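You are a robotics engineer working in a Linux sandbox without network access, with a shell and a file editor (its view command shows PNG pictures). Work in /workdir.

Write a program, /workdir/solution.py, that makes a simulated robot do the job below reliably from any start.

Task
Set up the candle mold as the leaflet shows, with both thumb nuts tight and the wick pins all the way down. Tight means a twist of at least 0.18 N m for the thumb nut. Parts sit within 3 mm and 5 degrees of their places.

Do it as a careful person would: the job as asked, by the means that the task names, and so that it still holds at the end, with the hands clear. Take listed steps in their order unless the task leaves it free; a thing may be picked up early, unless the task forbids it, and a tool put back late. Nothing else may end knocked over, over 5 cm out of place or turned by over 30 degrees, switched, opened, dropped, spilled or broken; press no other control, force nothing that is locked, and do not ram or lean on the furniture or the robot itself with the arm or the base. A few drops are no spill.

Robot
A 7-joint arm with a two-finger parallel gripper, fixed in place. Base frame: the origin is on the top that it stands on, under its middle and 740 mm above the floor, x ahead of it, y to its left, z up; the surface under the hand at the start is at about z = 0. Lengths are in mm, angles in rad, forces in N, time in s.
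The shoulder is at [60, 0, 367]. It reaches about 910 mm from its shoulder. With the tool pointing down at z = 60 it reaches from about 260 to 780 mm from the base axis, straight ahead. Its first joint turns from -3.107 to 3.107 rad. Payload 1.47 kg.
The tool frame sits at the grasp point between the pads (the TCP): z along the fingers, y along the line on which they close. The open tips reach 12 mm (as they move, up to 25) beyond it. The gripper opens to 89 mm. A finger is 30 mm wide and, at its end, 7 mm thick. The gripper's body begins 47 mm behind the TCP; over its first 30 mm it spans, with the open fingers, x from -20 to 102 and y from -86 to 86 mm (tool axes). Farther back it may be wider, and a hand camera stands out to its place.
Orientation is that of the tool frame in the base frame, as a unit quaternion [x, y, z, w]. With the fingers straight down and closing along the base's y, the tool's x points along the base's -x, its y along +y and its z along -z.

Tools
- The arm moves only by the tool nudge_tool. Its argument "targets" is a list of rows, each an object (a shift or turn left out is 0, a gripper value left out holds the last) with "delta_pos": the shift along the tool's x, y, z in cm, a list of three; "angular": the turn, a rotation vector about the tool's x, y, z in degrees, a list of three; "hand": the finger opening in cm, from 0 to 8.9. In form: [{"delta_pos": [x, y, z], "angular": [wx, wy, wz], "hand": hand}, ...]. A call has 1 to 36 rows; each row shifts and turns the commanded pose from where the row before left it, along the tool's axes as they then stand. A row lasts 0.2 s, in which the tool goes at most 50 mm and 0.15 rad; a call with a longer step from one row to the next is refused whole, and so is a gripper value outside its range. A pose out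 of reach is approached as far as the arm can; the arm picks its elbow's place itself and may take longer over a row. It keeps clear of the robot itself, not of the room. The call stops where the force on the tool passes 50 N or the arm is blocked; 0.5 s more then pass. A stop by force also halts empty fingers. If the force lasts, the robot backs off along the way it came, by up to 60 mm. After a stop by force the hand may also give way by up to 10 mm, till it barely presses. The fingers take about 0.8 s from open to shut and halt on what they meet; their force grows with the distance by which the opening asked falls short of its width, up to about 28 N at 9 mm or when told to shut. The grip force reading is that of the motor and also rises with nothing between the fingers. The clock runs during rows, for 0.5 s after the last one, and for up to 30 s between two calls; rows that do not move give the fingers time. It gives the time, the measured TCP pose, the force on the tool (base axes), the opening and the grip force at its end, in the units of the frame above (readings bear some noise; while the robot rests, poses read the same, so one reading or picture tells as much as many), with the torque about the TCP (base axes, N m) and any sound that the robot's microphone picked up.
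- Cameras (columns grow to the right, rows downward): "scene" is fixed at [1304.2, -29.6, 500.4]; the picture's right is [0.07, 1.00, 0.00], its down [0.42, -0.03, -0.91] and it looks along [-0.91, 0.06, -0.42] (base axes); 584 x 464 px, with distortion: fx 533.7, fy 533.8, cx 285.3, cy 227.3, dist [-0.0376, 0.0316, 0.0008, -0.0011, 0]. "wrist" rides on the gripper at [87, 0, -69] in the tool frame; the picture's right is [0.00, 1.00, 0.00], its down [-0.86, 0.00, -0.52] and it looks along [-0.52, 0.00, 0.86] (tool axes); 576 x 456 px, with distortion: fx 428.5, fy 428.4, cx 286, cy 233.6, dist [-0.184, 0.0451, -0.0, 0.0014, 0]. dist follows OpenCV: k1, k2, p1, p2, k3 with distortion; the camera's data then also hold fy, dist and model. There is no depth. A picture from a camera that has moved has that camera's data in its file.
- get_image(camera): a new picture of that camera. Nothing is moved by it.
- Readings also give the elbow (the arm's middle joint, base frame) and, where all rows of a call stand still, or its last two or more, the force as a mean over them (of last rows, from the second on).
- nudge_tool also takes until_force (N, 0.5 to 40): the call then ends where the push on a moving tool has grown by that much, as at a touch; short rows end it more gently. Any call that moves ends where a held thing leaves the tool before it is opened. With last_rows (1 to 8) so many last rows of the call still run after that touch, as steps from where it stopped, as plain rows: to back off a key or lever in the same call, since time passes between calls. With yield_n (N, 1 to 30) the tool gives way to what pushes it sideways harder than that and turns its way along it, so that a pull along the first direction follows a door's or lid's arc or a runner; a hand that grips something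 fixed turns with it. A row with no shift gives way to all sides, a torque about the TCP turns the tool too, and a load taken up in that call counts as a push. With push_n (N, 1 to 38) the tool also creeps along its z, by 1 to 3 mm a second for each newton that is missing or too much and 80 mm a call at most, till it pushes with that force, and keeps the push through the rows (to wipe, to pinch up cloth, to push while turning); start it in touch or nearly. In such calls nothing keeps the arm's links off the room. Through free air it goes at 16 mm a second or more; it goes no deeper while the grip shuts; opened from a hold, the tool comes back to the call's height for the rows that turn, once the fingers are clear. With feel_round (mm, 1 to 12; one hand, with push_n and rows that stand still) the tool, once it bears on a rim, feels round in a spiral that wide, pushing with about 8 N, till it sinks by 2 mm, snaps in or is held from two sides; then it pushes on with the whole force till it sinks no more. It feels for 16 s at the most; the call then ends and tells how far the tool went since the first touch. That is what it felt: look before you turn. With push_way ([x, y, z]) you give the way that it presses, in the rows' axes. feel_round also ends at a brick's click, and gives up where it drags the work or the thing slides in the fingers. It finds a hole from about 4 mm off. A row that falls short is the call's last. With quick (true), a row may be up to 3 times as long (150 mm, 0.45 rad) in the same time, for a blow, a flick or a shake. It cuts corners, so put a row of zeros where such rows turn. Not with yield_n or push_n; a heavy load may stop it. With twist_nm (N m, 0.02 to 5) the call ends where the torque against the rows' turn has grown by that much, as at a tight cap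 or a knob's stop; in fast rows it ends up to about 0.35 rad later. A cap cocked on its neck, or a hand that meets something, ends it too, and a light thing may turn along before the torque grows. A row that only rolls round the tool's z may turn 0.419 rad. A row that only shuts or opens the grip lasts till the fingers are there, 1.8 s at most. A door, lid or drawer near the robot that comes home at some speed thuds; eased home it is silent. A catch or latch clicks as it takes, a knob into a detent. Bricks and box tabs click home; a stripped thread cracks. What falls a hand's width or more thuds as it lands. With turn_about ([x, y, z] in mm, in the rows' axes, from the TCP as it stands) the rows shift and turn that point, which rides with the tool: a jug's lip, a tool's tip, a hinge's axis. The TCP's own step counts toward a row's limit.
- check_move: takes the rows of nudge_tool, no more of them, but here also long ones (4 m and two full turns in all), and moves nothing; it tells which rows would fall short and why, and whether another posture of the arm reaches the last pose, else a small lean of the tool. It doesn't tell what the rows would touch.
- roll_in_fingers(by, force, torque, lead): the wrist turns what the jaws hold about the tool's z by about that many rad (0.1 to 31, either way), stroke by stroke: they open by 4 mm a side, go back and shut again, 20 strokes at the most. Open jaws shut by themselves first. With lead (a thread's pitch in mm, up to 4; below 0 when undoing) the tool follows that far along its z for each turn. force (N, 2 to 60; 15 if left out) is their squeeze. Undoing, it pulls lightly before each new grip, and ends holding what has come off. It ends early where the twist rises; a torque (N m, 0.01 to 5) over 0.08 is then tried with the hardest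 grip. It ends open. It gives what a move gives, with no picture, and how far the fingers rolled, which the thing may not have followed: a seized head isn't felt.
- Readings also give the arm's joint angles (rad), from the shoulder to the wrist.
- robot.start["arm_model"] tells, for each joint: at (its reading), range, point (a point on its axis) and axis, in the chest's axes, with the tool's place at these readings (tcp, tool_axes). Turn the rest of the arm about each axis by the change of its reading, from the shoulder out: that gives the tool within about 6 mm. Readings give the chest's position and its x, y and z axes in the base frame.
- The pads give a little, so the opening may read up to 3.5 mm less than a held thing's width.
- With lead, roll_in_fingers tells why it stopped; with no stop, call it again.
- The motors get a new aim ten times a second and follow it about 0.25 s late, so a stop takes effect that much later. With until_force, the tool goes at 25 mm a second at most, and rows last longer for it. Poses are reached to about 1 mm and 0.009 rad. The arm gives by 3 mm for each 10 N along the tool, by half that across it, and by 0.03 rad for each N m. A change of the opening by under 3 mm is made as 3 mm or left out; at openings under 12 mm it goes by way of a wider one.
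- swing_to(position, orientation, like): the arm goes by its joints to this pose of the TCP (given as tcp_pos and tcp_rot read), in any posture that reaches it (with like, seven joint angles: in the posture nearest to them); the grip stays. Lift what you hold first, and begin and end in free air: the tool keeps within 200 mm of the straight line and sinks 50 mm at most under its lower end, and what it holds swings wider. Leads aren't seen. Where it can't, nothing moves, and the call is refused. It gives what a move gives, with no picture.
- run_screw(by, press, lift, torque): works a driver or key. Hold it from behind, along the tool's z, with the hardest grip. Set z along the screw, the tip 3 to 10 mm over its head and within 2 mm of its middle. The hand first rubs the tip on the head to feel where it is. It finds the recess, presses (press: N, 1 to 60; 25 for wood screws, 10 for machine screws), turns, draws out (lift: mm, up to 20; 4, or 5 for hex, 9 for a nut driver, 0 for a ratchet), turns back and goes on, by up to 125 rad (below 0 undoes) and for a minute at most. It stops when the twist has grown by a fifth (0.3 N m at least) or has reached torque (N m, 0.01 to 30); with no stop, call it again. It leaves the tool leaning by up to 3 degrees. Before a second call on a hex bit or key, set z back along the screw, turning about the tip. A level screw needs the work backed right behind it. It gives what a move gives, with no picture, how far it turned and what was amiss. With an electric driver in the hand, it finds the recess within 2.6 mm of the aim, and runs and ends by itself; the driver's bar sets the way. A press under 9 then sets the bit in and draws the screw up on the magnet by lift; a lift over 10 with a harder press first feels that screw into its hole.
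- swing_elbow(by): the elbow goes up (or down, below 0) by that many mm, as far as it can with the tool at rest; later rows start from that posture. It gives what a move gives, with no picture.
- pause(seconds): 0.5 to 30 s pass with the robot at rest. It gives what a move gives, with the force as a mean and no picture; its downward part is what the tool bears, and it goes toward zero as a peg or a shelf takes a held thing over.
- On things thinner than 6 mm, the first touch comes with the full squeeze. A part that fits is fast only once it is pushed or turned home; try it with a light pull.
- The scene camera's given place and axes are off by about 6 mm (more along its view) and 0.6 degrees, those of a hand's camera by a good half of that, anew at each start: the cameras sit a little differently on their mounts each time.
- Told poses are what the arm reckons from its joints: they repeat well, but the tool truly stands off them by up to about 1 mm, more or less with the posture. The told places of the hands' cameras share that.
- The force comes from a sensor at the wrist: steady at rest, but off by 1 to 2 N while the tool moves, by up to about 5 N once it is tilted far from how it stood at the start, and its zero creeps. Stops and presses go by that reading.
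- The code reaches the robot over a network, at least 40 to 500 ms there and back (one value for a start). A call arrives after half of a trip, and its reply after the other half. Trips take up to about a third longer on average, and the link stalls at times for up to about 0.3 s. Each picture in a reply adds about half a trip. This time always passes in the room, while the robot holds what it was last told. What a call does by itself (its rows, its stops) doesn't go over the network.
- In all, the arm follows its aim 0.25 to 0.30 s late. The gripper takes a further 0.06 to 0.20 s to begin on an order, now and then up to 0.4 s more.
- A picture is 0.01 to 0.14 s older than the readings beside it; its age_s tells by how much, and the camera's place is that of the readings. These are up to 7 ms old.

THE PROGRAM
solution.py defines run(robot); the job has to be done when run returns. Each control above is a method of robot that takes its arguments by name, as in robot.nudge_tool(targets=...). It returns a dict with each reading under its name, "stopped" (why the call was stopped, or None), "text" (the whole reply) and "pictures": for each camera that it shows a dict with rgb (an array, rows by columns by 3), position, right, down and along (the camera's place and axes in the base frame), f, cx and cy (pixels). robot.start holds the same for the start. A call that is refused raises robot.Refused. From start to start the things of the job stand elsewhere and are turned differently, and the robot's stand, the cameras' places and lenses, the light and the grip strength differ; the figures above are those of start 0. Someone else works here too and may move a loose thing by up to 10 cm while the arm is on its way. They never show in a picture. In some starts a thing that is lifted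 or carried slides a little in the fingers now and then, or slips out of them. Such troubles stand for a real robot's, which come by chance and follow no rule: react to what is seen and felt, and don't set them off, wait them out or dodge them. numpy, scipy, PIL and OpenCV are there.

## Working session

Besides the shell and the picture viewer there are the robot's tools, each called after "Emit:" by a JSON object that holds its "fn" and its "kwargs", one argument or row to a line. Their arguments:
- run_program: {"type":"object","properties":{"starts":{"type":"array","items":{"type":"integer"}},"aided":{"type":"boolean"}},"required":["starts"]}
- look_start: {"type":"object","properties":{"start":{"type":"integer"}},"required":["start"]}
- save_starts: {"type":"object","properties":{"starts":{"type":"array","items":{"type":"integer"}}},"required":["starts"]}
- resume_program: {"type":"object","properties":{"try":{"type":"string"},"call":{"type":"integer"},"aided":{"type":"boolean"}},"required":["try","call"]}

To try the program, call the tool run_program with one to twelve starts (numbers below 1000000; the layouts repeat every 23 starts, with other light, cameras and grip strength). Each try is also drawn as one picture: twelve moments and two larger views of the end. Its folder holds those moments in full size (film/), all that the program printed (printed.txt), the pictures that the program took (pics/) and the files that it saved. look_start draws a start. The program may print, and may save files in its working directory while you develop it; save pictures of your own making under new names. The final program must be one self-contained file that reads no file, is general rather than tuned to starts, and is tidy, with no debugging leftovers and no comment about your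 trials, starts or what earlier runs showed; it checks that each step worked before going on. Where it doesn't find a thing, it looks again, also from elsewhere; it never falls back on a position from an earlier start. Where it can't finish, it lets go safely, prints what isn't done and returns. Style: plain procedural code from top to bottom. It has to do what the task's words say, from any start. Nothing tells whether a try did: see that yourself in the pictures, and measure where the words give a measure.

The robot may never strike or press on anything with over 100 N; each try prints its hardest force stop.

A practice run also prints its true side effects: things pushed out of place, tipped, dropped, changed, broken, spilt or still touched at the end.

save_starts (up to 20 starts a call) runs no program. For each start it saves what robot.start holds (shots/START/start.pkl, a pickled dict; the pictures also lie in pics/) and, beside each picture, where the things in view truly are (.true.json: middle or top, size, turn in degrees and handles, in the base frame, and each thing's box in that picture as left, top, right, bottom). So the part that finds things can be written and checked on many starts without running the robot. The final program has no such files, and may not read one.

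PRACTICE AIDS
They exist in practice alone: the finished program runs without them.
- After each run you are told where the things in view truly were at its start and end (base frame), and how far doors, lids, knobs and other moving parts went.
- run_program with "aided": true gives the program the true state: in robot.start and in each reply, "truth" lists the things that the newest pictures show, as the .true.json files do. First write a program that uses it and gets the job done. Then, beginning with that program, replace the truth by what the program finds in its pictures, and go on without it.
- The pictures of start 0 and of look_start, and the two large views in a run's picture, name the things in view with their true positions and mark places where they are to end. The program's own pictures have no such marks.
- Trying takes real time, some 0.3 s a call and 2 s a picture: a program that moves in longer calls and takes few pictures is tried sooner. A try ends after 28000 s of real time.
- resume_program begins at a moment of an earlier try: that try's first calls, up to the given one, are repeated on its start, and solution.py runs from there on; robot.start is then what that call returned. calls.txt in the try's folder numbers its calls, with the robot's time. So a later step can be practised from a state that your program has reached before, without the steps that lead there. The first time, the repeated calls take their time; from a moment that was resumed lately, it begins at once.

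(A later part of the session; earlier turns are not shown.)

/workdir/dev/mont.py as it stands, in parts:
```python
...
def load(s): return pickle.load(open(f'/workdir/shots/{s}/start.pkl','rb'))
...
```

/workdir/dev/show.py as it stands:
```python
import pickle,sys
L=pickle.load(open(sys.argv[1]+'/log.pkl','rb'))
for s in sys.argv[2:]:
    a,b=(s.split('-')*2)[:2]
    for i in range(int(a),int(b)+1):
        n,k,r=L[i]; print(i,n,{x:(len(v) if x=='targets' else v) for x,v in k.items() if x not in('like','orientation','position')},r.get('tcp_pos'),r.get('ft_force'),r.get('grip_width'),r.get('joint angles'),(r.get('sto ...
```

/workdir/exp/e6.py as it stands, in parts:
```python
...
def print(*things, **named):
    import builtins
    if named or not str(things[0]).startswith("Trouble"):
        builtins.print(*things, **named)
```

Emit:
{"fn": "run_program", "kwargs": {
  "starts": [130,131,132,133,134,135,136,137,138,139,140,141],
  "aided": false
}}

```text
start 130: the program ran to its end; ended at 884 s after 332 calls; force stops 0; side effects: none; picture: runs/031_start130/film.png
truly, at the start (base frame, mm): round mold tube middle [95.0, 616.0, 33.0], turned -168.0 degrees; square mold tube middle [356.0, 704.0, 33.0], turned 51.0 degrees; hexagonal mold tube middle [114.0, 760.0, 33.0], turned -170.0 degrees; wick bridge middle [164.0, 495.0, 7.0], turned -89.0 degrees; wick pin middle [284.0, 253.0, 59.0], turned -90.0 degrees; wick pin middle [284.0, 201.0, 59.0], turned -90.0 degrees; wick pin middle [284.0, 148.0, 59.0], turned -90.0 degrees; thumb nut middle [328.0, 398.0, 8.0], turned 38.0 degrees; thumb nut middle [4.0, 428.0, 8.0], turned -134.0 degrees; leaflet middle [531.0, 489.0, 133.0], turned -83.0 degrees; kitchen scale middle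 [515.0, -20.0, 9.0], turned -100.0 degrees
truly, at the end (base frame, mm): round mold tube middle [243.0, 572.0, 49.0], turned 177.0 degrees; square mold tube middle [243.0, 500.0, 49.0], turned 90.0 degrees; hexagonal mold tube middle [243.0, 428.0, 49.0], turned -150.0 degrees; wick bridge middle [243.0, 501.0, 89.0], turned -90.0 degrees; wick pin middle [243.0, 573.0, 69.0], turned -59.0 degrees; wick pin middle [243.0, 501.0, 69.0], turned -58.0 degrees; wick pin middle [243.0, 429.0, 69.0], turned -55.0 degrees; thumb nut middle [243.0, 625.0, 103.0], turned -14.0 degrees; thumb nut middle [243.0, 375.0, 103.0], turned -126.0 degrees; leaflet middle [531.0, 489.0, 133.0], turned -83.0 degrees
truly, parts that move: kitchen scale tare button slides from 0 (shut) to 2 (open) mm: -0 at the start, -0 to -0 on the way, -0 at the end
Trouble: the hand met something on its way to the round tube
The mold is set up.
cpu 27 calls 332 pictures 63

start 131: the program ran to its end; ended at 802 s after 294 calls; force stops 0; side effects: none; picture: runs/031_start131/film.png
truly, at the start (base frame, mm): round mold tube middle [138.0, 629.0, 33.0], turned 132.0 degrees; square mold tube middle [47.0, 671.0, 33.0], turned 78.0 degrees; hexagonal mold tube middle [292.0, 675.0, 33.0], turned 130.0 degrees; wick bridge middle [157.0, 314.0, 7.0], turned -179.0 degrees; wick pin middle [284.0, 253.0, 59.0], turned -90.0 degrees; wick pin middle [283.0, 201.0, 59.0], turned -90.0 degrees; wick pin middle [284.0, 148.0, 59.0], turned -90.0 degrees; thumb nut middle [329.0, 395.0, 8.0], turned -49.0 degrees; thumb nut middle [388.0, 262.0, 8.0], turned 111.0 degrees; kitchen scale middle [515.0, -20.0, 9.0], turned -100.0 degrees; kitchen scale tare button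 middle [421.0, -59.0, 19.0], slid to -0.0 (shut 0.0, open 2.0); leaflet middle [513.0, 524.0, 133.0], turned -77.0 degrees
truly, at the end (base frame, mm): round mold tube middle [243.0, 572.0, 49.0], turned 116.0 degrees; square mold tube middle [243.0, 500.0, 49.0], turned 90.0 degrees; hexagonal mold tube middle [243.0, 428.0, 49.0], turned 150.0 degrees; wick bridge middle [243.0, 499.0, 89.0], turned -90.0 degrees; wick pin middle [243.0, 572.0, 69.0], turned -60.0 degrees; wick pin middle [243.0, 500.0, 69.0], turned -55.0 degrees; wick pin middle [243.0, 427.0, 69.0], turned -83.0 degrees; thumb nut middle [243.0, 625.0, 103.0], turned 24.0 degrees; thumb nut middle [243.0, 375.0, 103.0], turned -169.0 degrees; leaflet middle [513.0, 524.0, 133.0], turned -77.0 degrees
truly, parts that move: kitchen scale tare button slides from 0 (shut) to 2 (open) mm: -0 at the start, -0 to -0 on the way, -0 at the end
The mold is set up.
cpu 25 calls 294 pictures 56

start 132: the program ran to its end; ended at 1827 s after 733 calls; force stops 0; side effects: none; picture: runs/031_start132/film.png
truly, at the start (base frame, mm): round mold tube middle [58.0, 286.0, 33.0], turned 64.0 degrees; square mold tube middle [457.0, 424.0, 33.0], turned -42.0 degrees; hexagonal mold tube middle [340.0, 381.0, 33.0], turned -111.0 degrees; wick bridge middle [421.0, 168.0, 7.0], turned -21.0 degrees; wick pin middle [597.0, 334.0, 59.0], turned 0.0 degrees; wick pin middle [649.0, 333.0, 59.0], turned 0.0 degrees; wick pin middle [702.0, 334.0, 59.0], turned 0.0 degrees; thumb nut middle [663.0, 411.0, 8.0], turned 81.0 degrees; thumb nut middle [524.0, 371.0, 8.0], turned 3.0 degrees
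truly, at the end (base frame, mm): round mold tube middle [279.0, 293.0, 49.0], turned 20.0 degrees; square mold tube middle [350.0, 293.0, 49.0], turned -90.0 degrees; hexagonal mold tube middle [422.0, 293.0, 49.0], turned -120.0 degrees; wick bridge middle [350.0, 293.0, 89.0], turned 0.0 degrees; wick pin middle [278.0, 294.0, 69.0], turned 14.0 degrees; wick pin middle [423.0, 293.0, 69.0], turned 7.0 degrees; wick pin middle [351.0, 294.0, 69.0], turned 15.0 degrees; thumb nut middle [475.0, 293.0, 103.0], turned -127.0 degrees; thumb nut middle [225.0, 293.0, 103.0], turned 54.0 degrees; leaflet middle [352.0, 607.0, 133.0], turned 4.0 degrees
truly, parts that move: kitchen scale tare button slides from 0 (shut) to 2 (open) mm: -0 at the start, -0 to -0 on the way, -0 at the end
Trouble: a move was stopped: stopped in row 4: the held thing left the tool; the commanded pose is now the measured one
Trouble: a move was stopped: stopped in row 4: the held thing left the tool; the commanded pose is now the measured one
Trouble: a move was stopped: stopped in row 1: the held thing left the tool; the commanded pose is now the measured one
Trouble: a swing was stopped: the held thing left the tool; the commanded pose is now the measured one
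Trouble: a move was stopped: stopped in row 30: the held thing left the tool; the commanded pose is now the measured one
Trouble: the third pin does not sit well in the fingers
Trouble: the third pin does not sit well in the fingers
The mold is set up.
cpu 210 calls 733 pictures 153

start 133: the program ran to its end; ended at 912 s after 347 calls; force stops 0; side effects: none; picture: runs/031_start133/film.png
truly, at the start (base frame, mm): round mold tube middle [666.0, 4.0, 33.0], turned 103.0 degrees; square mold tube middle [817.0, -272.0, 33.0], turned 88.0 degrees; hexagonal mold tube middle [542.0, -362.0, 33.0], turned 6.0 degrees; wick bridge middle [554.0, -157.0, 7.0], turned 177.0 degrees; wick pin middle [353.0, -284.0, 59.0], turned -180.0 degrees; wick pin middle [301.0, -283.0, 59.0], turned -180.0 degrees; wick pin middle [248.0, -284.0, 59.0], turned -180.0 degrees; thumb nut middle [246.0, -399.0, 8.0], turned 164.0 degrees; kitchen scale middle [80.0, -515.0, 9.0], turned 170.0 degrees
truly, at the end (base frame, mm): round mold tube middle [672.0, -243.0, 49.0], turned 88.0 degrees; square mold tube middle [600.0, -243.0, 49.0], turned 90.0 degrees; hexagonal mold tube middle [528.0, -243.0, 49.0], turned 60.0 degrees; wick bridge middle [601.0, -243.0, 89.0], turned 180.0 degrees; wick pin middle [529.0, -243.0, 69.0], turned -166.0 degrees; wick pin middle [673.0, -242.0, 69.0], turned -150.0 degrees; wick pin middle [601.0, -243.0, 69.0], turned -156.0 degrees; thumb nut middle [475.0, -243.0, 103.0], turned -105.0 degrees; thumb nut middle [725.0, -243.0, 103.0], turned 156.0 degrees; leaflet middle [691.0, -536.0, 133.0], turned -172.0 degrees
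truly, parts that move: kitchen scale tare button slides from 0 (shut) to 2 (open) mm: -0 at the start, -0 to -0 on the way, -0 at the end
Trouble: the fingers did not close on the bridge
The mold is set up.
cpu 26 calls 347 pictures 63

start 134: the program ran to its end; ended at 555 s after 263 calls; force stops 0; side effects: none; picture: runs/031_start134/film.png
truly, at the start (base frame, mm): round mold tube middle [329.0, 388.0, 33.0], turned 59.0 degrees; square mold tube middle [210.0, 322.0, 33.0], turned 35.0 degrees; hexagonal mold tube middle [347.0, 149.0, 33.0], turned 40.0 degrees; wick bridge middle [508.0, 101.0, 7.0], turned -122.0 degrees; wick pin middle [697.0, 334.0, 59.0], turned 0.0 degrees; wick pin middle [749.0, 333.0, 59.0], turned 0.0 degrees; wick pin middle [802.0, 334.0, 59.0], turned 0.0 degrees; thumb nut middle [669.0, 229.0, 8.0], turned -137.0 degrees; thumb nut middle [709.0, 141.0, 8.0], turned 59.0 degrees; leaflet middle [354.0, 558.0, 133.0], turned 1.0 degrees
truly, at the end (base frame, mm): round mold tube middle [378.0, 293.0, 49.0], turned -118.0 degrees; square mold tube middle [450.0, 293.0, 49.0], turned 0.0 degrees; hexagonal mold tube middle [522.0, 293.0, 49.0], turned 0.0 degrees; wick bridge middle [449.0, 293.0, 89.0], turned 180.0 degrees; wick pin middle [697.0, 334.0, 59.0], turned 0.0 degrees; wick pin middle [749.0, 333.0, 59.0], turned 0.0 degrees; wick pin middle [802.0, 334.0, 59.0], turned 0.0 degrees; thumb nut middle [575.0, 293.0, 109.0], turned 151.0 degrees; thumb nut middle [325.0, 293.0, 105.0], turned 151.0 degrees; leaflet middle [354.0, 558.0, 133.0], turned 1.0 degrees; milk pan middle [-50.0, 565.0, 49.0], turned 160.0 degrees
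Trouble: a move was stopped: stopped in row 4: the held thing left the tool; the commanded pose is now the measured one
Trouble: the first nut could not be turned: the arm has no room for the strokes
Trouble: the arm fell short of its aim
Trouble: the arm fell short of its aim
Trouble: the arm fell short of its aim
Trouble: the arm fell short of its aim
Trouble: the arm fell short of its aim
Trouble: the arm fell short of its aim
Trouble: the arm fell short of its aim
Trouble: the arm fell short of its aim
Trouble: the arm fell short of its aim
Trouble: the arm fell short of its aim
Trouble: the arm fell short of its aim
Trouble: the arm fell short of its aim
Trouble: the arm fell short of its aim
Trouble: the arm fell short of its aim
Trouble: the arm fell short of its aim
Trouble: the arm fell short of its aim
Trouble: the arm fell short of its aim
Trouble: the arm fell short of its aim
Trouble: the arm fell short of its aim
Trouble: the arm fell short of its aim
Trouble: the arm fell short of its aim
Trouble: the arm fell short of its aim
Trouble: the arm fell short of its aim
Not done: tightening the nuts; pushing the first pin down; pushing the second pin down; pushing the third pin down; taking the hand away
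cpu 33 calls 263 pictures 47

start 135: the program ran to its end; ended at 954 s after 352 calls; force stops 0; side effects: none; picture: runs/031_start135/film.png
truly, at the start (base frame, mm): round mold tube middle [712.0, -298.0, 33.0], turned -157.0 degrees; square mold tube middle [637.0, -186.0, 33.0], turned -7.0 degrees; hexagonal mold tube middle [478.0, -408.0, 33.0], turned 97.0 degrees; wick bridge middle [385.0, -122.0, 7.0], turned 2.0 degrees; wick pin middle [203.0, -334.0, 59.0], turned -180.0 degrees; wick pin middle [151.0, -333.0, 59.0], turned -180.0 degrees; wick pin middle [98.0, -334.0, 59.0], turned -180.0 degrees; thumb nut middle [30.0, -175.0, 8.0], turned -26.0 degrees; thumb nut middle [290.0, -405.0, 8.0], turned -40.0 degrees; leaflet middle [430.0, -574.0, 133.0], turned 176.0 degrees
truly, at the end (base frame, mm): round mold tube middle [522.0, -293.0, 49.0], turned -157.0 degrees; square mold tube middle [450.0, -293.0, 49.0], turned 0.0 degrees; hexagonal mold tube middle [378.0, -293.0, 49.0], turned 120.0 degrees; wick bridge middle [450.0, -293.0, 89.0], turned 0.0 degrees; wick pin middle [450.0, -293.0, 69.0], turned -139.0 degrees; wick pin middle [522.0, -293.0, 69.0], turned -135.0 degrees; wick pin middle [378.0, -293.0, 69.0], turned -137.0 degrees; thumb nut middle [325.0, -293.0, 103.0], turned 57.0 degrees; thumb nut middle [575.0, -293.0, 103.0], turned -35.0 degrees; leaflet middle [430.0, -574.0, 133.0], turned 176.0 degrees
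Trouble: the fingers did not close on the second nut
The mold is set up.
cpu 27 calls 352 pictures 64

start 136: the program ran to its end; ended at 836 s after 320 calls; force stops 0; side effects: none; picture: runs/031_start136/film.png
truly, at the start (base frame, mm): round mold tube middle [257.0, 8.0, 33.0], turned 154.0 degrees; square mold tube middle [145.0, 261.0, 33.0], turned -26.0 degrees; hexagonal mold tube middle [369.0, 346.0, 33.0], turned 179.0 degrees; wick bridge middle [527.0, 32.0, 7.0], turned -47.0 degrees; wick pin middle [647.0, 284.0, 59.0], turned 0.0 degrees; wick pin middle [699.0, 283.0, 59.0], turned 0.0 degrees; wick pin middle [752.0, 284.0, 59.0], turned 0.0 degrees; thumb nut middle [454.0, 339.0, 8.0], turned -133.0 degrees; thumb nut middle [621.0, 376.0, 8.0], turned -47.0 degrees; leaflet middle [314.0, 520.0, 133.0], turned -6.0 degrees
truly, at the end (base frame, mm): round mold tube middle [329.0, 243.0, 49.0], turned -176.0 degrees; square mold tube middle [400.0, 243.0, 49.0], turned -90.0 degrees; hexagonal mold tube middle [472.0, 243.0, 49.0], turned 180.0 degrees; wick bridge middle [400.0, 242.0, 89.0], turned 0.0 degrees; wick pin middle [328.0, 242.0, 69.0], turned 21.0 degrees; wick pin middle [400.0, 242.0, 69.0], turned 25.0 degrees; wick pin middle [473.0, 243.0, 69.0], turned 11.0 degrees; thumb nut middle [275.0, 243.0, 103.0], turned 133.0 degrees; thumb nut middle [525.0, 243.0, 103.0], turned 17.0 degrees; leaflet middle [314.0, 520.0, 133.0], turned -6.0 degrees
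The mold is set up.
cpu 28 calls 320 pictures 60

start 137: the program ran to its end; ended at 858 s after 332 calls; force stops 0; side effects: none; picture: runs/031_start137/film.png
truly, at the start (base frame, mm): round mold tube middle [353.0, 353.0, 33.0], turned -30.0 degrees; square mold tube middle [152.0, 255.0, 33.0], turned -55.0 degrees; hexagonal mold tube middle [211.0, 347.0, 33.0], turned -87.0 degrees; wick bridge middle [358.0, 39.0, 7.0], turned 168.0 degrees; wick pin middle [647.0, 284.0, 59.0], turned 0.0 degrees; wick pin middle [699.0, 283.0, 59.0], turned 0.0 degrees; wick pin middle [752.0, 284.0, 59.0], turned 0.0 degrees; thumb nut middle [591.0, 340.0, 8.0], turned 180.0 degrees; thumb nut middle [584.0, 181.0, 8.0], turned -47.0 degrees
truly, at the end (base frame, mm): round mold tube middle [328.0, 243.0, 49.0], turned -30.0 degrees; square mold tube middle [400.0, 243.0, 49.0], turned -90.0 degrees; hexagonal mold tube middle [472.0, 243.0, 49.0], turned -180.0 degrees; wick bridge middle [401.0, 243.0, 89.0], turned -180.0 degrees; wick pin middle [329.0, 243.0, 69.0], turned 28.0 degrees; wick pin middle [401.0, 244.0, 69.0], turned 14.0 degrees; wick pin middle [473.0, 244.0, 69.0], turned 31.0 degrees; thumb nut middle [525.0, 243.0, 103.0], turned 153.0 degrees; thumb nut middle [275.0, 243.0, 103.0], turned -3.0 degrees; leaflet middle [352.0, 545.0, 133.0], turned -1.0 degrees
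The mold is set up.
cpu 26 calls 332 pictures 64

start 138: the program ran to its end; ended at 1007 s after 418 calls; force stops 0; side effects: none; picture: runs/031_start138/film.png
truly, at the start (base frame, mm): round mold tube middle [322.0, -67.0, 33.0], turned -163.0 degrees; square mold tube middle [425.0, 230.0, 33.0], turned 89.0 degrees; hexagonal mold tube middle [233.0, 160.0, 33.0], turned 136.0 degrees; wick bridge middle [531.0, -125.0, 7.0], turned 142.0 degrees; wick pin middle [697.0, 134.0, 59.0], turned 0.0 degrees; wick pin middle [749.0, 133.0, 59.0], turned 0.0 degrees; wick pin middle [802.0, 134.0, 59.0], turned 0.0 degrees; thumb nut middle [764.0, -38.0, 8.0], turned 48.0 degrees; thumb nut middle [623.0, 46.0, 8.0], turned -53.0 degrees
truly, at the end (base frame, mm): round mold tube middle [379.0, 93.0, 49.0], turned -132.0 degrees; square mold tube middle [450.0, 93.0, 49.0], turned 90.0 degrees; hexagonal mold tube middle [522.0, 93.0, 49.0], turned 120.0 degrees; wick bridge middle [450.0, 93.0, 89.0], turned 180.0 degrees; wick pin middle [378.0, 93.0, 69.0], turned 3.0 degrees; wick pin middle [450.0, 93.0, 69.0], turned 1.0 degrees; wick pin middle [522.0, 93.0, 69.0], turned -2.0 degrees; thumb nut middle [575.0, 93.0, 103.0], turned 113.0 degrees; thumb nut middle [325.0, 93.0, 103.0], turned 15.0 degrees; leaflet middle [414.0, 398.0, 133.0], turned 7.0 degrees
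Trouble: the hand met something on its way to the bridge
Trouble: a move was stopped: stopped in row 4: the held thing left the tool; the commanded pose is now the measured one
The mold is set up.
cpu 29 calls 418 pictures 82

start 139: the program ran to its end; ended at 856 s after 337 calls; force stops 0; side effects: none; picture: runs/031_start139/film.png
truly, at the start (base frame, mm): round mold tube middle [745.0, 211.0, 33.0], turned -76.0 degrees; square mold tube middle [608.0, 38.0, 33.0], turned -64.0 degrees; hexagonal mold tube middle [568.0, 384.0, 33.0], turned 41.0 degrees; wick bridge middle [402.0, 268.0, 7.0], turned 78.0 degrees; wick pin middle [380.0, -93.0, 59.0], turned -135.0 degrees; wick pin middle [343.0, -129.0, 59.0], turned -135.0 degrees; wick pin middle [305.0, -167.0, 59.0], turned -135.0 degrees; thumb nut middle [166.0, -166.0, 8.0], turned -159.0 degrees; thumb nut middle [333.0, 58.0, 8.0], turned 101.0 degrees
truly, at the end (base frame, mm): round mold tube middle [577.0, 162.0, 49.0], turned -93.0 degrees; square mold tube middle [526.0, 111.0, 49.0], turned -45.0 degrees; hexagonal mold tube middle [475.0, 60.0, 49.0], turned 45.0 degrees; wick bridge middle [525.0, 111.0, 89.0], turned 45.0 degrees; wick pin middle [474.0, 60.0, 69.0], turned -111.0 degrees; wick pin middle [525.0, 111.0, 69.0], turned -93.0 degrees; wick pin middle [576.0, 162.0, 69.0], turned -92.0 degrees; thumb nut middle [437.0, 23.0, 103.0], turned -47.0 degrees; thumb nut middle [614.0, 199.0, 103.0], turned 103.0 degrees; leaflet middle [743.0, -95.0, 133.0], turned -139.0 degrees
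Trouble: the fingers did not close on the round tube
The mold is set up.
cpu 27 calls 337 pictures 63

start 140: the program ran to its end; ended at 892 s after 343 calls; force stops 0; side effects: none; picture: runs/031_start140/film.png
truly, at the start (base frame, mm): round mold tube middle [229.0, 137.0, 33.0], turned 103.0 degrees; square mold tube middle [314.0, -244.0, 33.0], turned 119.0 degrees; hexagonal mold tube middle [551.0, -68.0, 33.0], turned 36.0 degrees; wick bridge middle [213.0, -117.0, 7.0], turned -123.0 degrees; wick pin middle [694.0, -292.0, 59.0], turned -45.0 degrees; wick pin middle [730.0, -329.0, 59.0], turned -45.0 degrees; wick pin middle [768.0, -366.0, 59.0], turned -45.0 degrees; thumb nut middle [402.0, -221.0, 8.0], turned 84.0 degrees; thumb nut middle [613.0, -386.0, 8.0], turned -90.0 degrees; leaflet middle [616.0, 121.0, 133.0], turned -38.0 degrees
truly, at the end (base frame, mm): round mold tube middle [440.0, -95.0, 49.0], turned 43.0 degrees; square mold tube middle [490.0, -147.0, 49.0], turned 135.0 degrees; hexagonal mold tube middle [541.0, -197.0, 49.0], turned -45.0 degrees; wick bridge middle [491.0, -146.0, 89.0], turned 135.0 degrees; wick pin middle [542.0, -197.0, 69.0], turned -21.0 degrees; wick pin middle [440.0, -95.0, 69.0], turned -17.0 degrees; wick pin middle [491.0, -146.0, 69.0], turned 23.0 degrees; thumb nut middle [402.0, -58.0, 103.0], turned 119.0 degrees; thumb nut middle [578.0, -235.0, 103.0], turned -56.0 degrees; leaflet middle [616.0, 121.0, 133.0], turned -38.0 degrees
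truly, parts that move: kitchen scale tare button slides from 0 (shut) to 2 (open) mm: -0 at the start, -0 to -0 on the way, -0 at the end
The mold is set up.
cpu 27 calls 343 pictures 64

start 141: the program ran to its end; ended at 886 s after 315 calls; force stops 0; side effects: none; picture: runs/031_start141/film.png
truly, at the start (base frame, mm): round mold tube middle [248.0, 729.0, 33.0], turned 80.0 degrees; square mold tube middle [411.0, 500.0, 33.0], turned -88.0 degrees; hexagonal mold tube middle [151.0, 646.0, 33.0], turned 135.0 degrees; wick bridge middle [114.0, 442.0, 7.0], turned 114.0 degrees; wick pin middle [334.0, 203.0, 59.0], turned -90.0 degrees; wick pin middle [333.0, 151.0, 59.0], turned -90.0 degrees; wick pin middle [334.0, 98.0, 59.0], turned -90.0 degrees; thumb nut middle [215.0, 267.0, 8.0], turned 37.0 degrees; thumb nut middle [381.0, 411.0, 8.0], turned -59.0 degrees
truly, at the end (base frame, mm): round mold tube middle [292.0, 522.0, 49.0], turned 65.0 degrees; square mold tube middle [293.0, 450.0, 49.0], turned -90.0 degrees; hexagonal mold tube middle [293.0, 378.0, 49.0], turned 150.0 degrees; wick bridge middle [293.0, 451.0, 89.0], turned 90.0 degrees; wick pin middle [293.0, 379.0, 69.0], turned -66.0 degrees; wick pin middle [293.0, 451.0, 69.0], turned -59.0 degrees; wick pin middle [293.0, 523.0, 69.0], turned -35.0 degrees; thumb nut middle [293.0, 325.0, 103.0], turned 26.0 degrees; thumb nut middle [293.0, 575.0, 103.0], turned -27.0 degrees; leaflet middle [602.0, 476.0, 133.0], turned -88.0 degrees
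The mold is set up.
cpu 24 calls 315 pictures 58
```

```bash
cd /workdir; tail -60 runs/031_start134/trace.txt | cut -c1-220 | head -45; python3 dev/show.py runs/031_start134 195-232
```

```text
[151]   confirm round tube [-0.74  0.27  0.42] -0.05 fit 1.00 1.00
[151]   confirm square tube [0.03 0.17 0.56] -0.25 fit 1.00 1.00
[151]   confirm hexagonal tube [0.14 0.07 0.4 ] 0.02 fit 1.00 1.00
[151] == 5 t 283.50
[151]   plan bridge 2.26 tilt -0.00 0.00 at [ 0.    0.   13.35] rolls -0.80 0.64
[154]   check every row is in reach
[155]   seen [ 0.51 -0.42 -0.  ] [-0. -0. -0.]
[160]   gripped 25.90 moved [0.68 0.47 0.77] fit 0.86
[165]   in hand 0.43
[165]   slid? [ 0.81 -1.02  0.56] [  0.04 -26.54   3.63] 0.68
[169]   in hand 0.80
[169]   seat 0 0 0.79 [0.3, 0.3, 1.1]
[173]   confirm bridge [-0.44  0.55  0.87] -0.15 fit 0.94 0.78
[173] == 6 t 321.30
[173]   plan first nut 0.59 tilt -0.00 0.00 at [ 0.    0.   12.32] rolls -0.05 0.05
[176]   check every row is in reach
[177]   seen [ 0.58 -0.41 -0.  ] [ 0. -0.  0.]
[181]   regrip 26.80 0.31
[185]   gripped 25.20 moved [-0.03 -0.32  0.01] fit 0.94
[190]   in hand 0.93
[192]   nut turned [ 1.37 -0.17  5.41] [-2.2, -1.0, 3.8] None
[193]   nut pulled True 5.41 [-2.4, 0.8, 0.9]
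[197]   nut at [-0.23 -0.9 ] 5.27 0.97
[197] == 7 t 365.60
[197]   plan second nut 0.59 tilt 0.00 0.00 at [ 0.    0.   12.32] rolls 0.10 -0.01
[200]   check every row is in reach
[201]   seen [ 0.33  0.11 -0.  ] [-0. -0. -0.]
[206]   gripped 25.20 moved [-0.29 -1.    0.4 ] fit 0.84
[211]   in hand 0.65
[211]   slid? [ 0.03  1.74 -0.09] [-0.31 16.15  0.01] 0.90
[213]   nut turned [ 0.47 -0.96  5.51] [0.4, 2.5, 2.9] None
[214]   nut pulled True 5.51 [0.8, 1.7, 1.3]
[218]   nut at [-1.23 -0.87] 5.48 0.98
[218] == 8 t 403.70
[223]   rolled 19.02 7 None [325.2 292.5 127.2] 475.80
[224]   rolled 3.14 8 the arm has no room for the strokes [326.2 292.7 126.8] 515.20
[224] !! the first nut could not be turned: the arm has no room for the strokes
[226] !! the arm fell short of its aim
[228] !! the arm fell short of its aim
[229] !! the arm fell short of its aim
[231] !! the arm fell short of its aim
[233] !! the arm fell short of its aim
[234] !! the arm fell short of its aim
[236] !! the arm fell short of its aim
[238] !! the arm fell short of its aim
195 nudge_tool {'targets': 5} [325.1, 292.4, 166.0] [0.3, 0.0, 0.5] 37.2 [1.045, 0.051, -0.209, 2.513, 0.019, 0.581, 1.382]  
196 get_image {'camera': 'wrist'} None None None None  
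197 swing_to {} [668.2, 228.4, 165.3] [0.0, 0.1, 0.3] 37.2 [0.365, 0.792, -0.009, 1.358, 0.012, 0.995, 0.089]  
198 nudge_tool {'targets': 5} [667.8, 228.3, 163.5] [0.3, 0.0, 0.7] 88.8 [0.365, 0.792, -0.009, 1.363, 0.012, 0.988, 0.091]  
199 check_move {'targets': 23} None None None None  
200 get_image {'camera': 'wrist'} None None None None  
201 nudge_tool {'targets': 2} [668.9, 228.2, 163.7] [0.2, 0.0, 0.7] 36.8 [0.365, 0.796, -0.009, 1.358, 0.012, 0.99, 0.089]  
202 nudge_tool {'targets': 34, 'until_force': 5} [668.4, 228.2, 27.6] [-0.1, 0.3, 0.9] 36.8 [0.361, 1.052, -0.005, 1.319, 0.01, 0.771, 0.089]  
203 nudge_tool {'targets': 1} [668.4, 228.2, 27.5] [0.2, 0.0, 0.8] 36.8 [0.361, 1.052, -0.005, 1.319, 0.01, 0.771, 0.089]  
204 nudge_tool {'targets': 1} [668.4, 228.1, 27.3] [0.1, 0.0, 0.9] 25.2 [0.361, 1.052, -0.005, 1.319, 0.01, 0.771, 0.089]  
205 get_image {'camera': 'wrist'} None None None None  
206 nudge_tool {'targets': 3} [667.8, 227.9, 47.2] [0.4, -0.3, 0.3] 25.2 [0.361, 1.005, -0.005, 1.344, 0.009, 0.796, 0.091]  
207 nudge_tool {'targets': 4} [668.0, 227.6, 163.0] [0.5, 0.0, 0.7] 25.2 [0.36, 0.794, -0.002, 1.363, 0.005, 0.988, 0.093]  
208 swing_to {} [574.1, 292.4, 162.9] [0.1, -0.3, 0.5] 25.2 [0.494, 0.602, 0.026, 1.691, -0.019, 0.857, -1.391]  
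209 nudge_tool {'targets': 4} [573.9, 292.8, 145.0] [0.1, 0.0, 0.2] 25.2 [0.494, 0.634, 0.028, 1.698, -0.023, 0.817, -1.386]  
210 get_image {'camera': 'wrist'} None None None None  
211 nudge_tool {'targets': 5} [575.8, 292.9, 133.1] [0.1, 0.3, 0.4] 25.2 [0.482, 0.654, 0.037, 1.702, -0.01, 0.784, -1.4]  
212 nudge_tool {'targets': 18, 'turn_about': [-0.35323951152378186, -0.728556561849814, 0.0], 'push_n': 4} [575.2, 292.3, 128.5] [0.4, 2.5, 2.9] 24.8 [0.899, 0.721, -0.459, 1.695, 0.431, 0.822, 1.122]  
213 nudge_tool {'targets': 14, 'until_force': 11} [575.2, 292.3, 128.5] [0.8, 1.7, 1.3] 24.8 [0.897, 0.721, -0.457, 1.695, 0.429, 0.822, 1.124] stopped in row 8: the force on the tool changed by as much a 
214 nudge_tool {'targets': 1} [574.9, 291.5, 128.2] [0.3, 0.2, 0.8] 37.2 [0.901, 0.723, -0.461, 1.691, 0.422, 0.829, 1.131]  
215 nudge_tool {'targets': 2} [574.2, 292.1, 140.6] [0.3, 0.0, 0.8] 37.2 [0.908, 0.7, -0.469, 1.693, 0.41, 0.85, 1.14]  
216 nudge_tool {'targets': 5} [574.7, 291.9, 165.9] [0.1, 0.1, 0.8] 37.2 [0.916, 0.656, -0.485, 1.684, 0.384, 0.899, 1.155]  
217 get_image {'camera': 'wrist'} None None None None  
218 nudge_tool {'targets': 2} [574.9, 292.2, 215.7] [0.1, -0.1, 0.6] 37.2 [0.93, 0.579, -0.511, 1.651, 0.335, 1.0, 1.187]  
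219 swing_to {} [323.1, 293.3, 216.1] [0.2, 0.0, 1.2] 37.2 [0.942, -0.082, -0.103, 2.484, -0.014, 0.735, 0.01]  
220 nudge_tool {'targets': 6} [324.0, 293.2, 152.0] [0.1, 0.1, 1.1] 37.2 [0.932, 0.089, -0.093, 2.52, 0.016, 0.536, -0.01]  
221 nudge_tool {'targets': 6, 'until_force': 5} [324.5, 293.6, 129.5] [0.3, -0.1, 0.9] 37.2 [0.927, 0.157, -0.086, 2.522, 0.03, 0.464, -0.021]  
222 roll_in_fingers {'by': 28.4, 'torque': 0.28, 'lead': 1.0} [325.2, 292.5, 127.2] [0.3, 0.2, 1.2] 39.6 [1.56, 0.213, -0.691, 2.52, 0.326, 0.471, 3.074]  
223 roll_in_fingers {'by': 9.375999999999998, 'torque': 0.28, 'lead': 1.0} [326.2, 292.7, 126.8] [0.9, 0.0, 1.2] 26.8 [2.147, 0.588, -1.251, 2.456, 0.948, 0.719, 3.061] the arm has no room for the strokes 
224 nudge_tool {'targets': 1} [326.2, 292.7, 126.8] [0.6, 0.0, 1.0] 39.1 [2.147, 0.588, -1.251, 2.456, 0.948, 0.719, 3.061]  
225 nudge_tool {'targets': 3} [326.2, 292.7, 128.9] [0.5, 0.2, 1.2] 39.1 [2.155, 0.585, -1.262, 2.456, 0.941, 0.723, 3.065]  
226 nudge_tool {'targets': 1} [326.2, 292.7, 128.8] [0.6, 0.2, 1.3] 51.1 [2.154, 0.585, -1.262, 2.456, 0.941, 0.723, 3.065]  
227 nudge_tool {'targets': 3} [326.2, 292.6, 128.8] [0.3, 0.3, 1.2] 51.1 [2.154, 0.585, -1.262, 2.456, 0.941, 0.723, 3.065]  
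228 nudge_tool {'targets': 3} [326.1, 292.8, 129.7] [0.3, 0.1, 1.2] 51.1 [2.159, 0.583, -1.267, 2.456, 0.937, 0.724, 3.067]  
229 nudge_tool {'targets': 1} [326.1, 292.7, 129.6] [0.4, 0.0, 1.3] 63.1 [2.159, 0.583, -1.265, 2.456, 0.937, 0.724, 3.067]  
230 nudge_tool {'targets': 3} [326.1, 292.7, 129.6] [0.4, 0.2, 1.2] 63.1 [2.159, 0.583, -1.265, 2.456, 0.937, 0.724, 3.067]  
231 nudge_tool {'targets': 1} [326.1, 292.7, 129.6] [0.2, -0.2, 1.0] 75.1 [2.157, 0.583, -1.265, 2.456, 0.939, 0.724, 3.067]  
232 nudge_tool {'targets': 3} [326.1, 292.7, 129.6] [0.5, 0.2, 1.3] 75.1 [2.157, 0.583, -1.265, 2.456, 0.939, 0.724, 3.067]  
```

View /workdir/runs/031_start134/film.png

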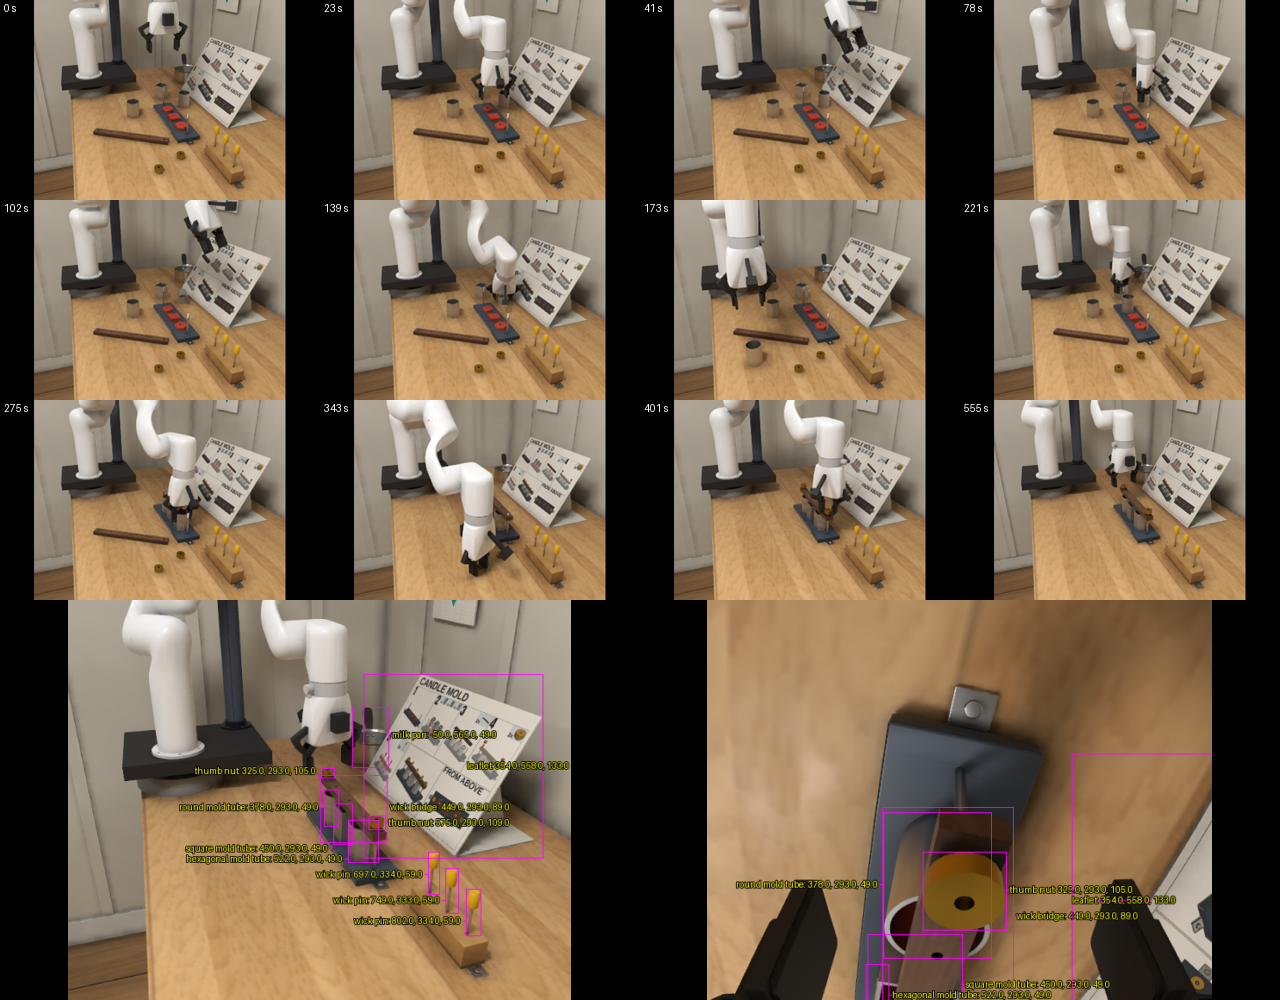

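```bash
cd /workdir && cat > /tmp/t36.py <<'E'
import pickle,glob,numpy as np
np.set_printoptions(suppress=True,precision=2,linewidth=200)
L=pickle.load(open('runs/031_start134/log.pkl','rb'))
for i in (221,222,223,225): print(i,L[i][2]['text'],'\n')
rows=[]
for run in sorted(glob.glob('runs/031*')+glob.glob('runs/029*')+glob.glob('runs/026*')):
    L=pickle.load(open(run+'/log.pkl','rb')); last=None; out=[]
    for n,a,r in L:
        if n=='roll_in_fingers':
            out.append("%4.1f/%2d:%5.2f>%5.2f(%4.1f)"%(r['fingers rolled'],r['strokes'],last['joint angles'][2],r['joint angles'][2],r['joint angles'][6]))
        if 'joint angles' in r: last=r
    print(run[5:],' '.join(out[:7]))
E
python3 /tmp/t36.py
```

```text
221 time_s: 411.5
tcp_pos: [324.5, 293.6, 129.5]
tcp_rot: [0.914, 0.406, -0.001, 0.0]
ft_force: [0.3, -0.1, 0.9]
ft_torque: [0.01, 0.06, 0.01]
grip_width: 37.2
gripper_force: 0.1
joint angles: [0.927, 0.157, -0.086, 2.522, 0.03, 0.464, -0.021]
elbow: [122.1, 74.9, 648.0]
joints allow a turn about the tool's z of: [3.142, -3.142]
chest position: [-0.0, -0.1, 367.1]
chest axes: [[1.0, 0.0, 0.0], [0.0, 1.0, 0.0], [0.0, 0.0, 1.0]] 

222 time_s: 475.8
tcp_pos: [325.2, 292.5, 127.2]
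tcp_rot: [-0.322, 0.947, 0.006, 0.0]
ft_force: [0.3, 0.2, 1.2]
mean force: [0.33, 0.19, 1.33]
ft_torque: [-0.03, 0.06, 0.0]
grip_width: 39.6
gripper_force: 0.1
joint angles: [1.56, 0.213, -0.691, 2.52, 0.326, 0.471, 3.074]
elbow: [95.1, 101.1, 645.0]
chest position: [-0.0, -0.1, 367.1]
chest axes: [[1.0, 0.0, 0.0], [0.0, 1.0, 0.0], [0.0, 0.0, 1.0]]
fingers rolled: 19.024
strokes: 7 

223 time_s: 515.2
tcp_pos: [326.2, 292.7, 126.8]
tcp_rot: [-0.115, 0.993, 0.006, -0.002]
ft_force: [0.9, 0.0, 1.2]
ft_torque: [-0.02, 0.12, 0.0]
grip_width: 26.8
gripper_force: 21.7
joint angles: [2.147, 0.588, -1.251, 2.456, 0.948, 0.719, 3.061]
elbow: [6.3, 175.0, 602.1]
chest position: [-0.0, -0.1, 367.1]
chest axes: [[1.0, 0.0, 0.0], [0.0, 1.0, 0.0], [0.0, 0.0, 1.0]]
fingers rolled: 3.142
strokes: 8
stopped: the arm has no room for the strokes 

225 time_s: 517.5
tcp_pos: [326.2, 292.7, 128.9]
tcp_rot: [-0.115, 0.993, 0.006, -0.002]
ft_force: [0.5, 0.2, 1.2]
ft_torque: [-0.03, 0.08, -0.01]
grip_width: 39.1
gripper_force: 0.1
joint angles: [2.155, 0.585, -1.262, 2.456, 0.941, 0.723, 3.065]
elbow: [5.0, 173.9, 603.0]
out of reach, approached as far as the arm can: row 1 (row 1: the arm would meet the robot's body; short by 11.0 mm and 0.0 rad)
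joints allow a turn about the tool's z of: [0.0, -6.283]
chest position: [-0.0, -0.1, 367.1]
chest axes: [[1.0, 0.0, 0.0], [0.0, 1.0, 0.0], [0.0, 0.0, 1.0]] 

026_start104 18.9/ 7: 0.03>-0.33( 3.0)  9.5/ 5:-0.33> 0.30( 0.3) 18.5/ 7: 0.07> 0.02( 2.8) 13.4/ 6: 0.02> 0.36( 0.6)  7.4/ 5: 0.03> 0.10( 0.5)  4.0/ 4: 0.05> 0.20(-0.1)  0.4/ 2: 0.03>-0.06( 0.5)
026_start105 18.3/ 7: 0.02> 0.17( 2.7) 10.1/ 5: 0.17> 0.43( 0.2) 19.0/ 7: 0.02>-0.50( 3.0) 12.9/ 6:-0.50> 0.08( 0.5)  7.5/ 5: 0.07> 0.23( 0.5)  3.4/ 4: 0.02>-0.02( 0.4)  0.8/ 2: 0.04> 0.10(-0.2)
026_start106 18.5/ 7: 0.01> 0.25( 2.8)  9.9/ 5: 0.25> 0.10( 0.1) 19.0/ 7:-0.00>-0.70( 2.9) 12.9/ 6:-0.70>-0.20( 0.4)  7.3/ 5:-0.00> 0.07( 0.5)  3.4/ 4:-0.02>-0.14( 0.4)  0.6/ 2: 0.07> 0.06(-0.3)
026_start107 18.9/ 7: 0.04>-0.31( 3.0)  9.5/ 5:-0.31> 0.30( 0.3) 18.9/ 7: 0.04>-0.04( 3.1) 13.1/ 6:-0.04> 0.40( 0.6)  8.8/ 5: 0.02>-0.24( 2.2)  3.2/ 4: 0.04> 0.08( 0.6)  4.0/ 5: 0.03> 0.13( 0.1)
026_start108 18.9/ 7: 0.02>-0.31( 3.0)  9.5/ 5:-0.31> 0.30( 0.3) 18.9/ 7: 0.07>-0.04( 3.1) 13.1/ 6:-0.04> 0.40( 0.5)  7.4/ 5: 0.02> 0.10( 0.5)  3.8/ 4: 0.08> 0.26(-0.2)  0.4/ 2: 0.03>-0.05( 0.5)
026_start109 18.3/ 7: 0.03> 0.41( 2.6) 10.1/ 5: 0.41> 0.49( 0.2) 19.0/ 7: 0.02>-0.50( 3.1) 12.9/ 6:-0.50> 0.07( 0.5)  7.4/ 5: 0.04> 0.29( 0.5)  3.4/ 4: 0.02>-0.02( 0.4)  0.7/ 2: 0.05> 0.10(-0.2)
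026_start110 18.7/ 7:-0.02>-0.47( 2.8)  9.7/ 5:-0.47>-0.04( 0.1) 19.2/ 7:-0.01>-0.83( 3.0) 12.7/ 6:-0.83>-0.29( 0.3)  7.7/ 5:-0.01>-0.09( 0.5)  3.5/ 4: 0.01>-0.27( 0.7)  0.6/ 2:-0.05> 0.00(-0.3)
026_start111 19.0/ 7:-0.08>-0.72( 3.1)  9.4/ 4:-0.72>-0.41( 3.1) 18.9/ 7:-0.01>-0.48( 2.9) 13.1/ 6:-0.48> 0.05( 0.5)  7.6/ 5: 0.03> 0.15( 0.5)  3.2/ 4: 0.01>-0.04( 0.5)  0.6/ 2: 0.06> 0.12(-0.2)
026_start112 18.9/ 7:-0.03>-0.70( 2.8)  9.5/ 5:-0.70>-0.15( 0.0) 18.5/ 7:-0.07>-0.69( 2.6) 13.4/ 6:-0.69>-0.51( 0.4)  7.5/ 5:-0.02>-0.18( 0.4)  3.5/ 4:-0.06>-0.54( 0.6)  0.4/ 2:-0.02>-0.13( 0.4)
026_start113 18.3/ 7: 0.03> 0.40( 2.6) 10.1/ 5: 0.40> 0.41( 0.1) 19.0/ 7: 0.00>-0.51( 3.0) 12.9/ 6:-0.51> 0.06( 0.5)  7.4/ 5: 0.04> 0.25( 0.5)  3.4/ 4:-0.01>-0.10( 0.6)  0.6/ 2: 0.02> 0.06(-0.3)
026_start114 18.3/ 7: 0.02> 0.40( 2.6) 10.1/ 5: 0.40> 0.40( 0.1) 19.0/ 7: 0.00>-0.51( 3.0) 12.9/ 6:-0.51> 0.06( 0.5)  7.4/ 5: 0.04> 0.24( 0.5)  3.4/ 4: 0.01>-0.09( 0.6)  1.8/ 3: 0.03> 0.10( 2.2)
026_start117 18.3/ 7:-0.02>-0.15( 2.6) 10.1/ 5:-0.15>-0.06( 0.1) 19.0/ 7:-0.02>-0.72( 2.9) 12.9/ 6:-0.72>-0.21( 0.4)  7.4/ 5:-0.09>-0.10( 0.5)  3.4/ 4:-0.01>-0.13( 0.4)  0.8/ 2: 0.00> 0.01(-0.3)
029_start115 18.3/ 7:-0.68> 0.34( 2.5) 10.1/ 5: 0.34> 0.10( 0.1) 19.0/ 7: 0.02>-0.58( 3.0) 12.9/ 6:-0.58>-0.04( 0.5)  7.3/ 5: 0.77> 0.56( 0.4)  3.4/ 4: 0.01>-0.05( 0.4)  0.8/ 2: 0.78> 0.68(-0.4)
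029_start116 19.0/ 7: 0.01>-0.55( 3.0)  9.4/ 4:-0.55>-0.54( 3.0) 18.5/ 7:-0.04>-0.25( 2.7) 13.4/ 6:-0.25>-0.01( 0.5)  7.6/ 5: 0.01>-0.03( 0.5)  3.8/ 4:-0.09>-0.02(-0.4)  0.6/ 2: 0.01> 0.07(-0.2)
029_start118 
029_start119 18.9/ 7:-0.00>-0.34( 3.0)  9.5/ 5:-0.34> 0.29( 0.3) 18.5/ 7: 0.05> 0.02( 2.8) 13.4/ 6: 0.02> 0.35( 0.6)  7.4/ 5:-0.01> 0.07( 0.5)  3.2/ 4: 0.06> 0.11( 0.4)  0.0/ 2:-0.01>-0.01( 0.0)
029_start120 18.9/ 7: 0.03>-0.30( 3.0)  9.5/ 5:-0.30> 0.33( 0.3) 18.3/ 7: 0.01> 0.39( 2.6) 13.6/ 6: 0.39> 0.36( 0.5)  7.4/ 5: 0.03> 0.11( 0.5)  3.6/ 4: 0.04> 0.15(-0.3)  0.4/ 2: 0.03>-0.05( 0.5)
029_start121 18.3/ 7: 0.03> 0.41( 2.6) 10.1/ 5: 0.41> 0.51( 0.2) 19.0/ 7: 0.03>-0.44( 3.1) 12.9/ 6:-0.44> 0.08( 0.5)  7.3/ 5: 0.05> 0.29( 0.5)  3.4/ 4: 0.02>-0.06( 0.7)  0.8/ 2: 0.11> 0.16(-0.3)
029_start122 18.5/ 7:-0.01>-0.23( 2.7)  9.9/ 5:-0.23> 0.20( 0.2) 18.9/ 7: 0.04>-0.25( 3.0) 13.1/ 6:-0.25> 0.28( 0.6)  7.5/ 5: 0.04> 0.07( 0.5)  3.2/ 4: 0.04> 0.04( 0.5)  0.8/ 2: 0.03> 0.08(-0.2)
029_start123 18.9/ 7: 0.03>-0.32( 3.0)  9.5/ 5:-0.32> 0.29( 0.3) 18.9/ 7: 0.04>-0.04( 3.1) 13.1/ 6:-0.04> 0.40( 0.6)  7.4/ 5: 0.02> 0.09( 0.6)  3.2/ 4: 0.04> 0.09( 0.5)  1.4/ 3: 0.03>-0.34( 1.9)
029_start124 18.3/ 7:-0.69> 0.37( 2.5) 10.1/ 5: 0.37> 0.11( 0.1) 19.0/ 7: 0.01>-0.60( 3.0) 12.9/ 6:-0.60>-0.06( 0.5)  7.4/ 5: 0.53> 0.43( 0.4)  3.4/ 4: 0.01>-0.02( 0.2)  0.8/ 2: 0.53> 0.46(-0.4)
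029_start125 15.7/ 6: 0.83> 0.36(-0.1) 12.7/ 6: 0.36> 0.37( 0.0) 19.2/ 7:-0.19>-0.83( 3.1) 12.7/ 6:-0.83>-0.23( 0.4)  7.3/ 7: 0.84> 0.19(-2.0)  3.5/ 4:-0.18>-0.26( 0.7)  0.2/ 2: 0.84> 0.41(-2.0)
029_start126 18.3/ 7: 0.04> 0.40( 2.6) 10.1/ 5: 0.40> 0.51( 0.2) 19.0/ 7: 0.01>-0.45( 3.1) 12.9/ 6:-0.45> 0.09( 0.5)  7.4/ 5: 0.01> 0.27( 0.5)  3.4/ 4: 0.02>-0.02( 0.5)  0.4/ 2:-0.00> 0.01( 0.5)
029_start129 18.5/ 7:-0.00> 0.24( 2.8)  9.9/ 5: 0.24> 0.09( 0.1) 19.0/ 7:-0.01>-0.70( 2.9) 12.9/ 6:-0.70>-0.19( 0.4)  7.4/ 5: 0.01> 0.07( 0.5)  3.4/ 4:-0.01>-0.16( 0.6)  2.3/ 3: 0.05> 0.12( 1.3)
031_start130 18.9/ 7: 0.03>-0.31( 3.0)  9.5/ 5:-0.31> 0.29( 0.3) 18.9/ 7: 0.05>-0.04( 3.1) 13.1/ 6:-0.04> 0.39( 0.6)  9.5/ 6: 0.03> 0.15( 0.4)  3.2/ 4: 0.05> 0.11( 0.5)  0.3/ 2: 0.03>-0.04( 0.4)
031_start131 18.9/ 7: 0.04>-0.32( 3.0)  9.5/ 5:-0.32> 0.29( 0.3) 18.9/ 7: 0.05>-0.03( 3.1) 13.1/ 6:-0.03> 0.40( 0.6)  7.5/ 5: 0.03> 0.10( 0.5)  3.4/ 4: 0.07> 0.15( 0.3)  0.5/ 2: 0.04>-0.05( 0.5)
031_start132 18.3/ 7: 0.03> 0.41( 2.6) 10.1/ 5: 0.41> 0.51( 0.1) 19.0/ 7: 0.02>-0.45( 3.1) 12.9/ 6:-0.45> 0.07( 0.5)  7.3/ 5: 0.04> 0.29( 0.5)  3.8/ 4: 0.03>-0.07( 0.8)  0.8/ 2: 0.12> 0.16(-0.2)
031_start133 18.7/ 7:-0.05>-0.46( 2.8)  9.7/ 5:-0.46>-0.04( 0.1) 19.2/ 7:-0.01>-0.84( 3.0) 12.7/ 6:-0.84>-0.31( 0.3)  7.7/ 5:-0.02>-0.09( 0.4)  3.6/ 4:-0.00>-0.24( 0.6)  0.4/ 2:-0.04>-0.12( 0.4)
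031_start134 19.0/ 7:-0.09>-0.69( 3.1)  3.1/ 8:-0.69>-1.25( 3.1)
031_start135 18.9/ 7:-0.02>-0.70( 2.8)  9.5/ 5:-0.70>-0.15( 0.0) 18.5/ 7:-0.03>-0.68( 2.6) 13.4/ 6:-0.68>-0.48( 0.3)  7.4/ 5:-0.01>-0.18( 0.4)  3.5/ 4:-0.05>-0.51( 0.5)  1.7/ 3:-0.02>-0.45( 1.9)
031_start136 18.3/ 7: 0.03> 0.41( 2.6) 10.1/ 5: 0.41> 0.40( 0.1) 19.0/ 7:-0.00>-0.50( 3.0) 12.9/ 6:-0.50> 0.07( 0.5)  7.3/ 5: 0.03> 0.24( 0.5)  3.4/ 4:-0.00>-0.05( 0.4)  0.6/ 2: 0.04> 0.08(-0.3)
031_start137 18.3/ 7: 0.03> 0.41( 2.6) 10.1/ 5: 0.41> 0.41( 0.1) 19.0/ 7: 0.01>-0.50( 3.0) 12.9/ 6:-0.50> 0.01( 0.5)  7.3/ 5: 0.02> 0.24( 0.5)  3.3/ 4: 0.00>-0.01( 0.2)  0.8/ 2: 0.04> 0.07(-0.3)
031_start138 18.3/ 7:-0.70> 0.32( 2.5) 10.1/ 5: 0.32> 0.06( 0.0) 19.0/ 7:-0.00>-0.59( 3.0) 12.9/ 6:-0.59>-0.04( 0.5)  7.4/ 5: 0.74> 0.53( 0.3)  3.4/ 4: 0.01>-0.10( 0.6)  0.5/ 2: 0.76> 0.82( 0.2)
031_start139 19.0/ 7:-0.02>-0.56( 3.0)  9.4/ 4:-0.56>-0.54( 3.0) 18.5/ 7:-0.04>-0.26( 2.7) 13.4/ 6:-0.26>-0.01( 0.5)  7.6/ 5: 0.01>-0.04( 0.5)  2.8/ 4:-0.09>-0.10( 0.3)  0.8/ 2: 0.02> 0.08(-0.2)
031_start140 18.3/ 7:-0.01>-0.15( 2.6) 10.1/ 5:-0.15>-0.07( 0.1) 19.0/ 7:-0.01>-0.72( 2.9) 12.9/ 6:-0.72>-0.21( 0.4)  7.4/ 5:-0.09>-0.10( 0.5)  3.4/ 4:-0.03>-0.20( 0.6)  0.6/ 2:-0.04>-0.04(-0.3)
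031_start141 18.9/ 7:-0.01>-0.33( 2.9)  9.5/ 5:-0.33> 0.30( 0.3) 18.5/ 7: 0.06>-0.00( 2.8) 13.4/ 6:-0.00> 0.34( 0.6)  7.4/ 5:-0.01> 0.08( 0.5)  3.8/ 4: 0.05> 0.20(-0.2)  0.4/ 2:-0.01>-0.09( 0.4)
```

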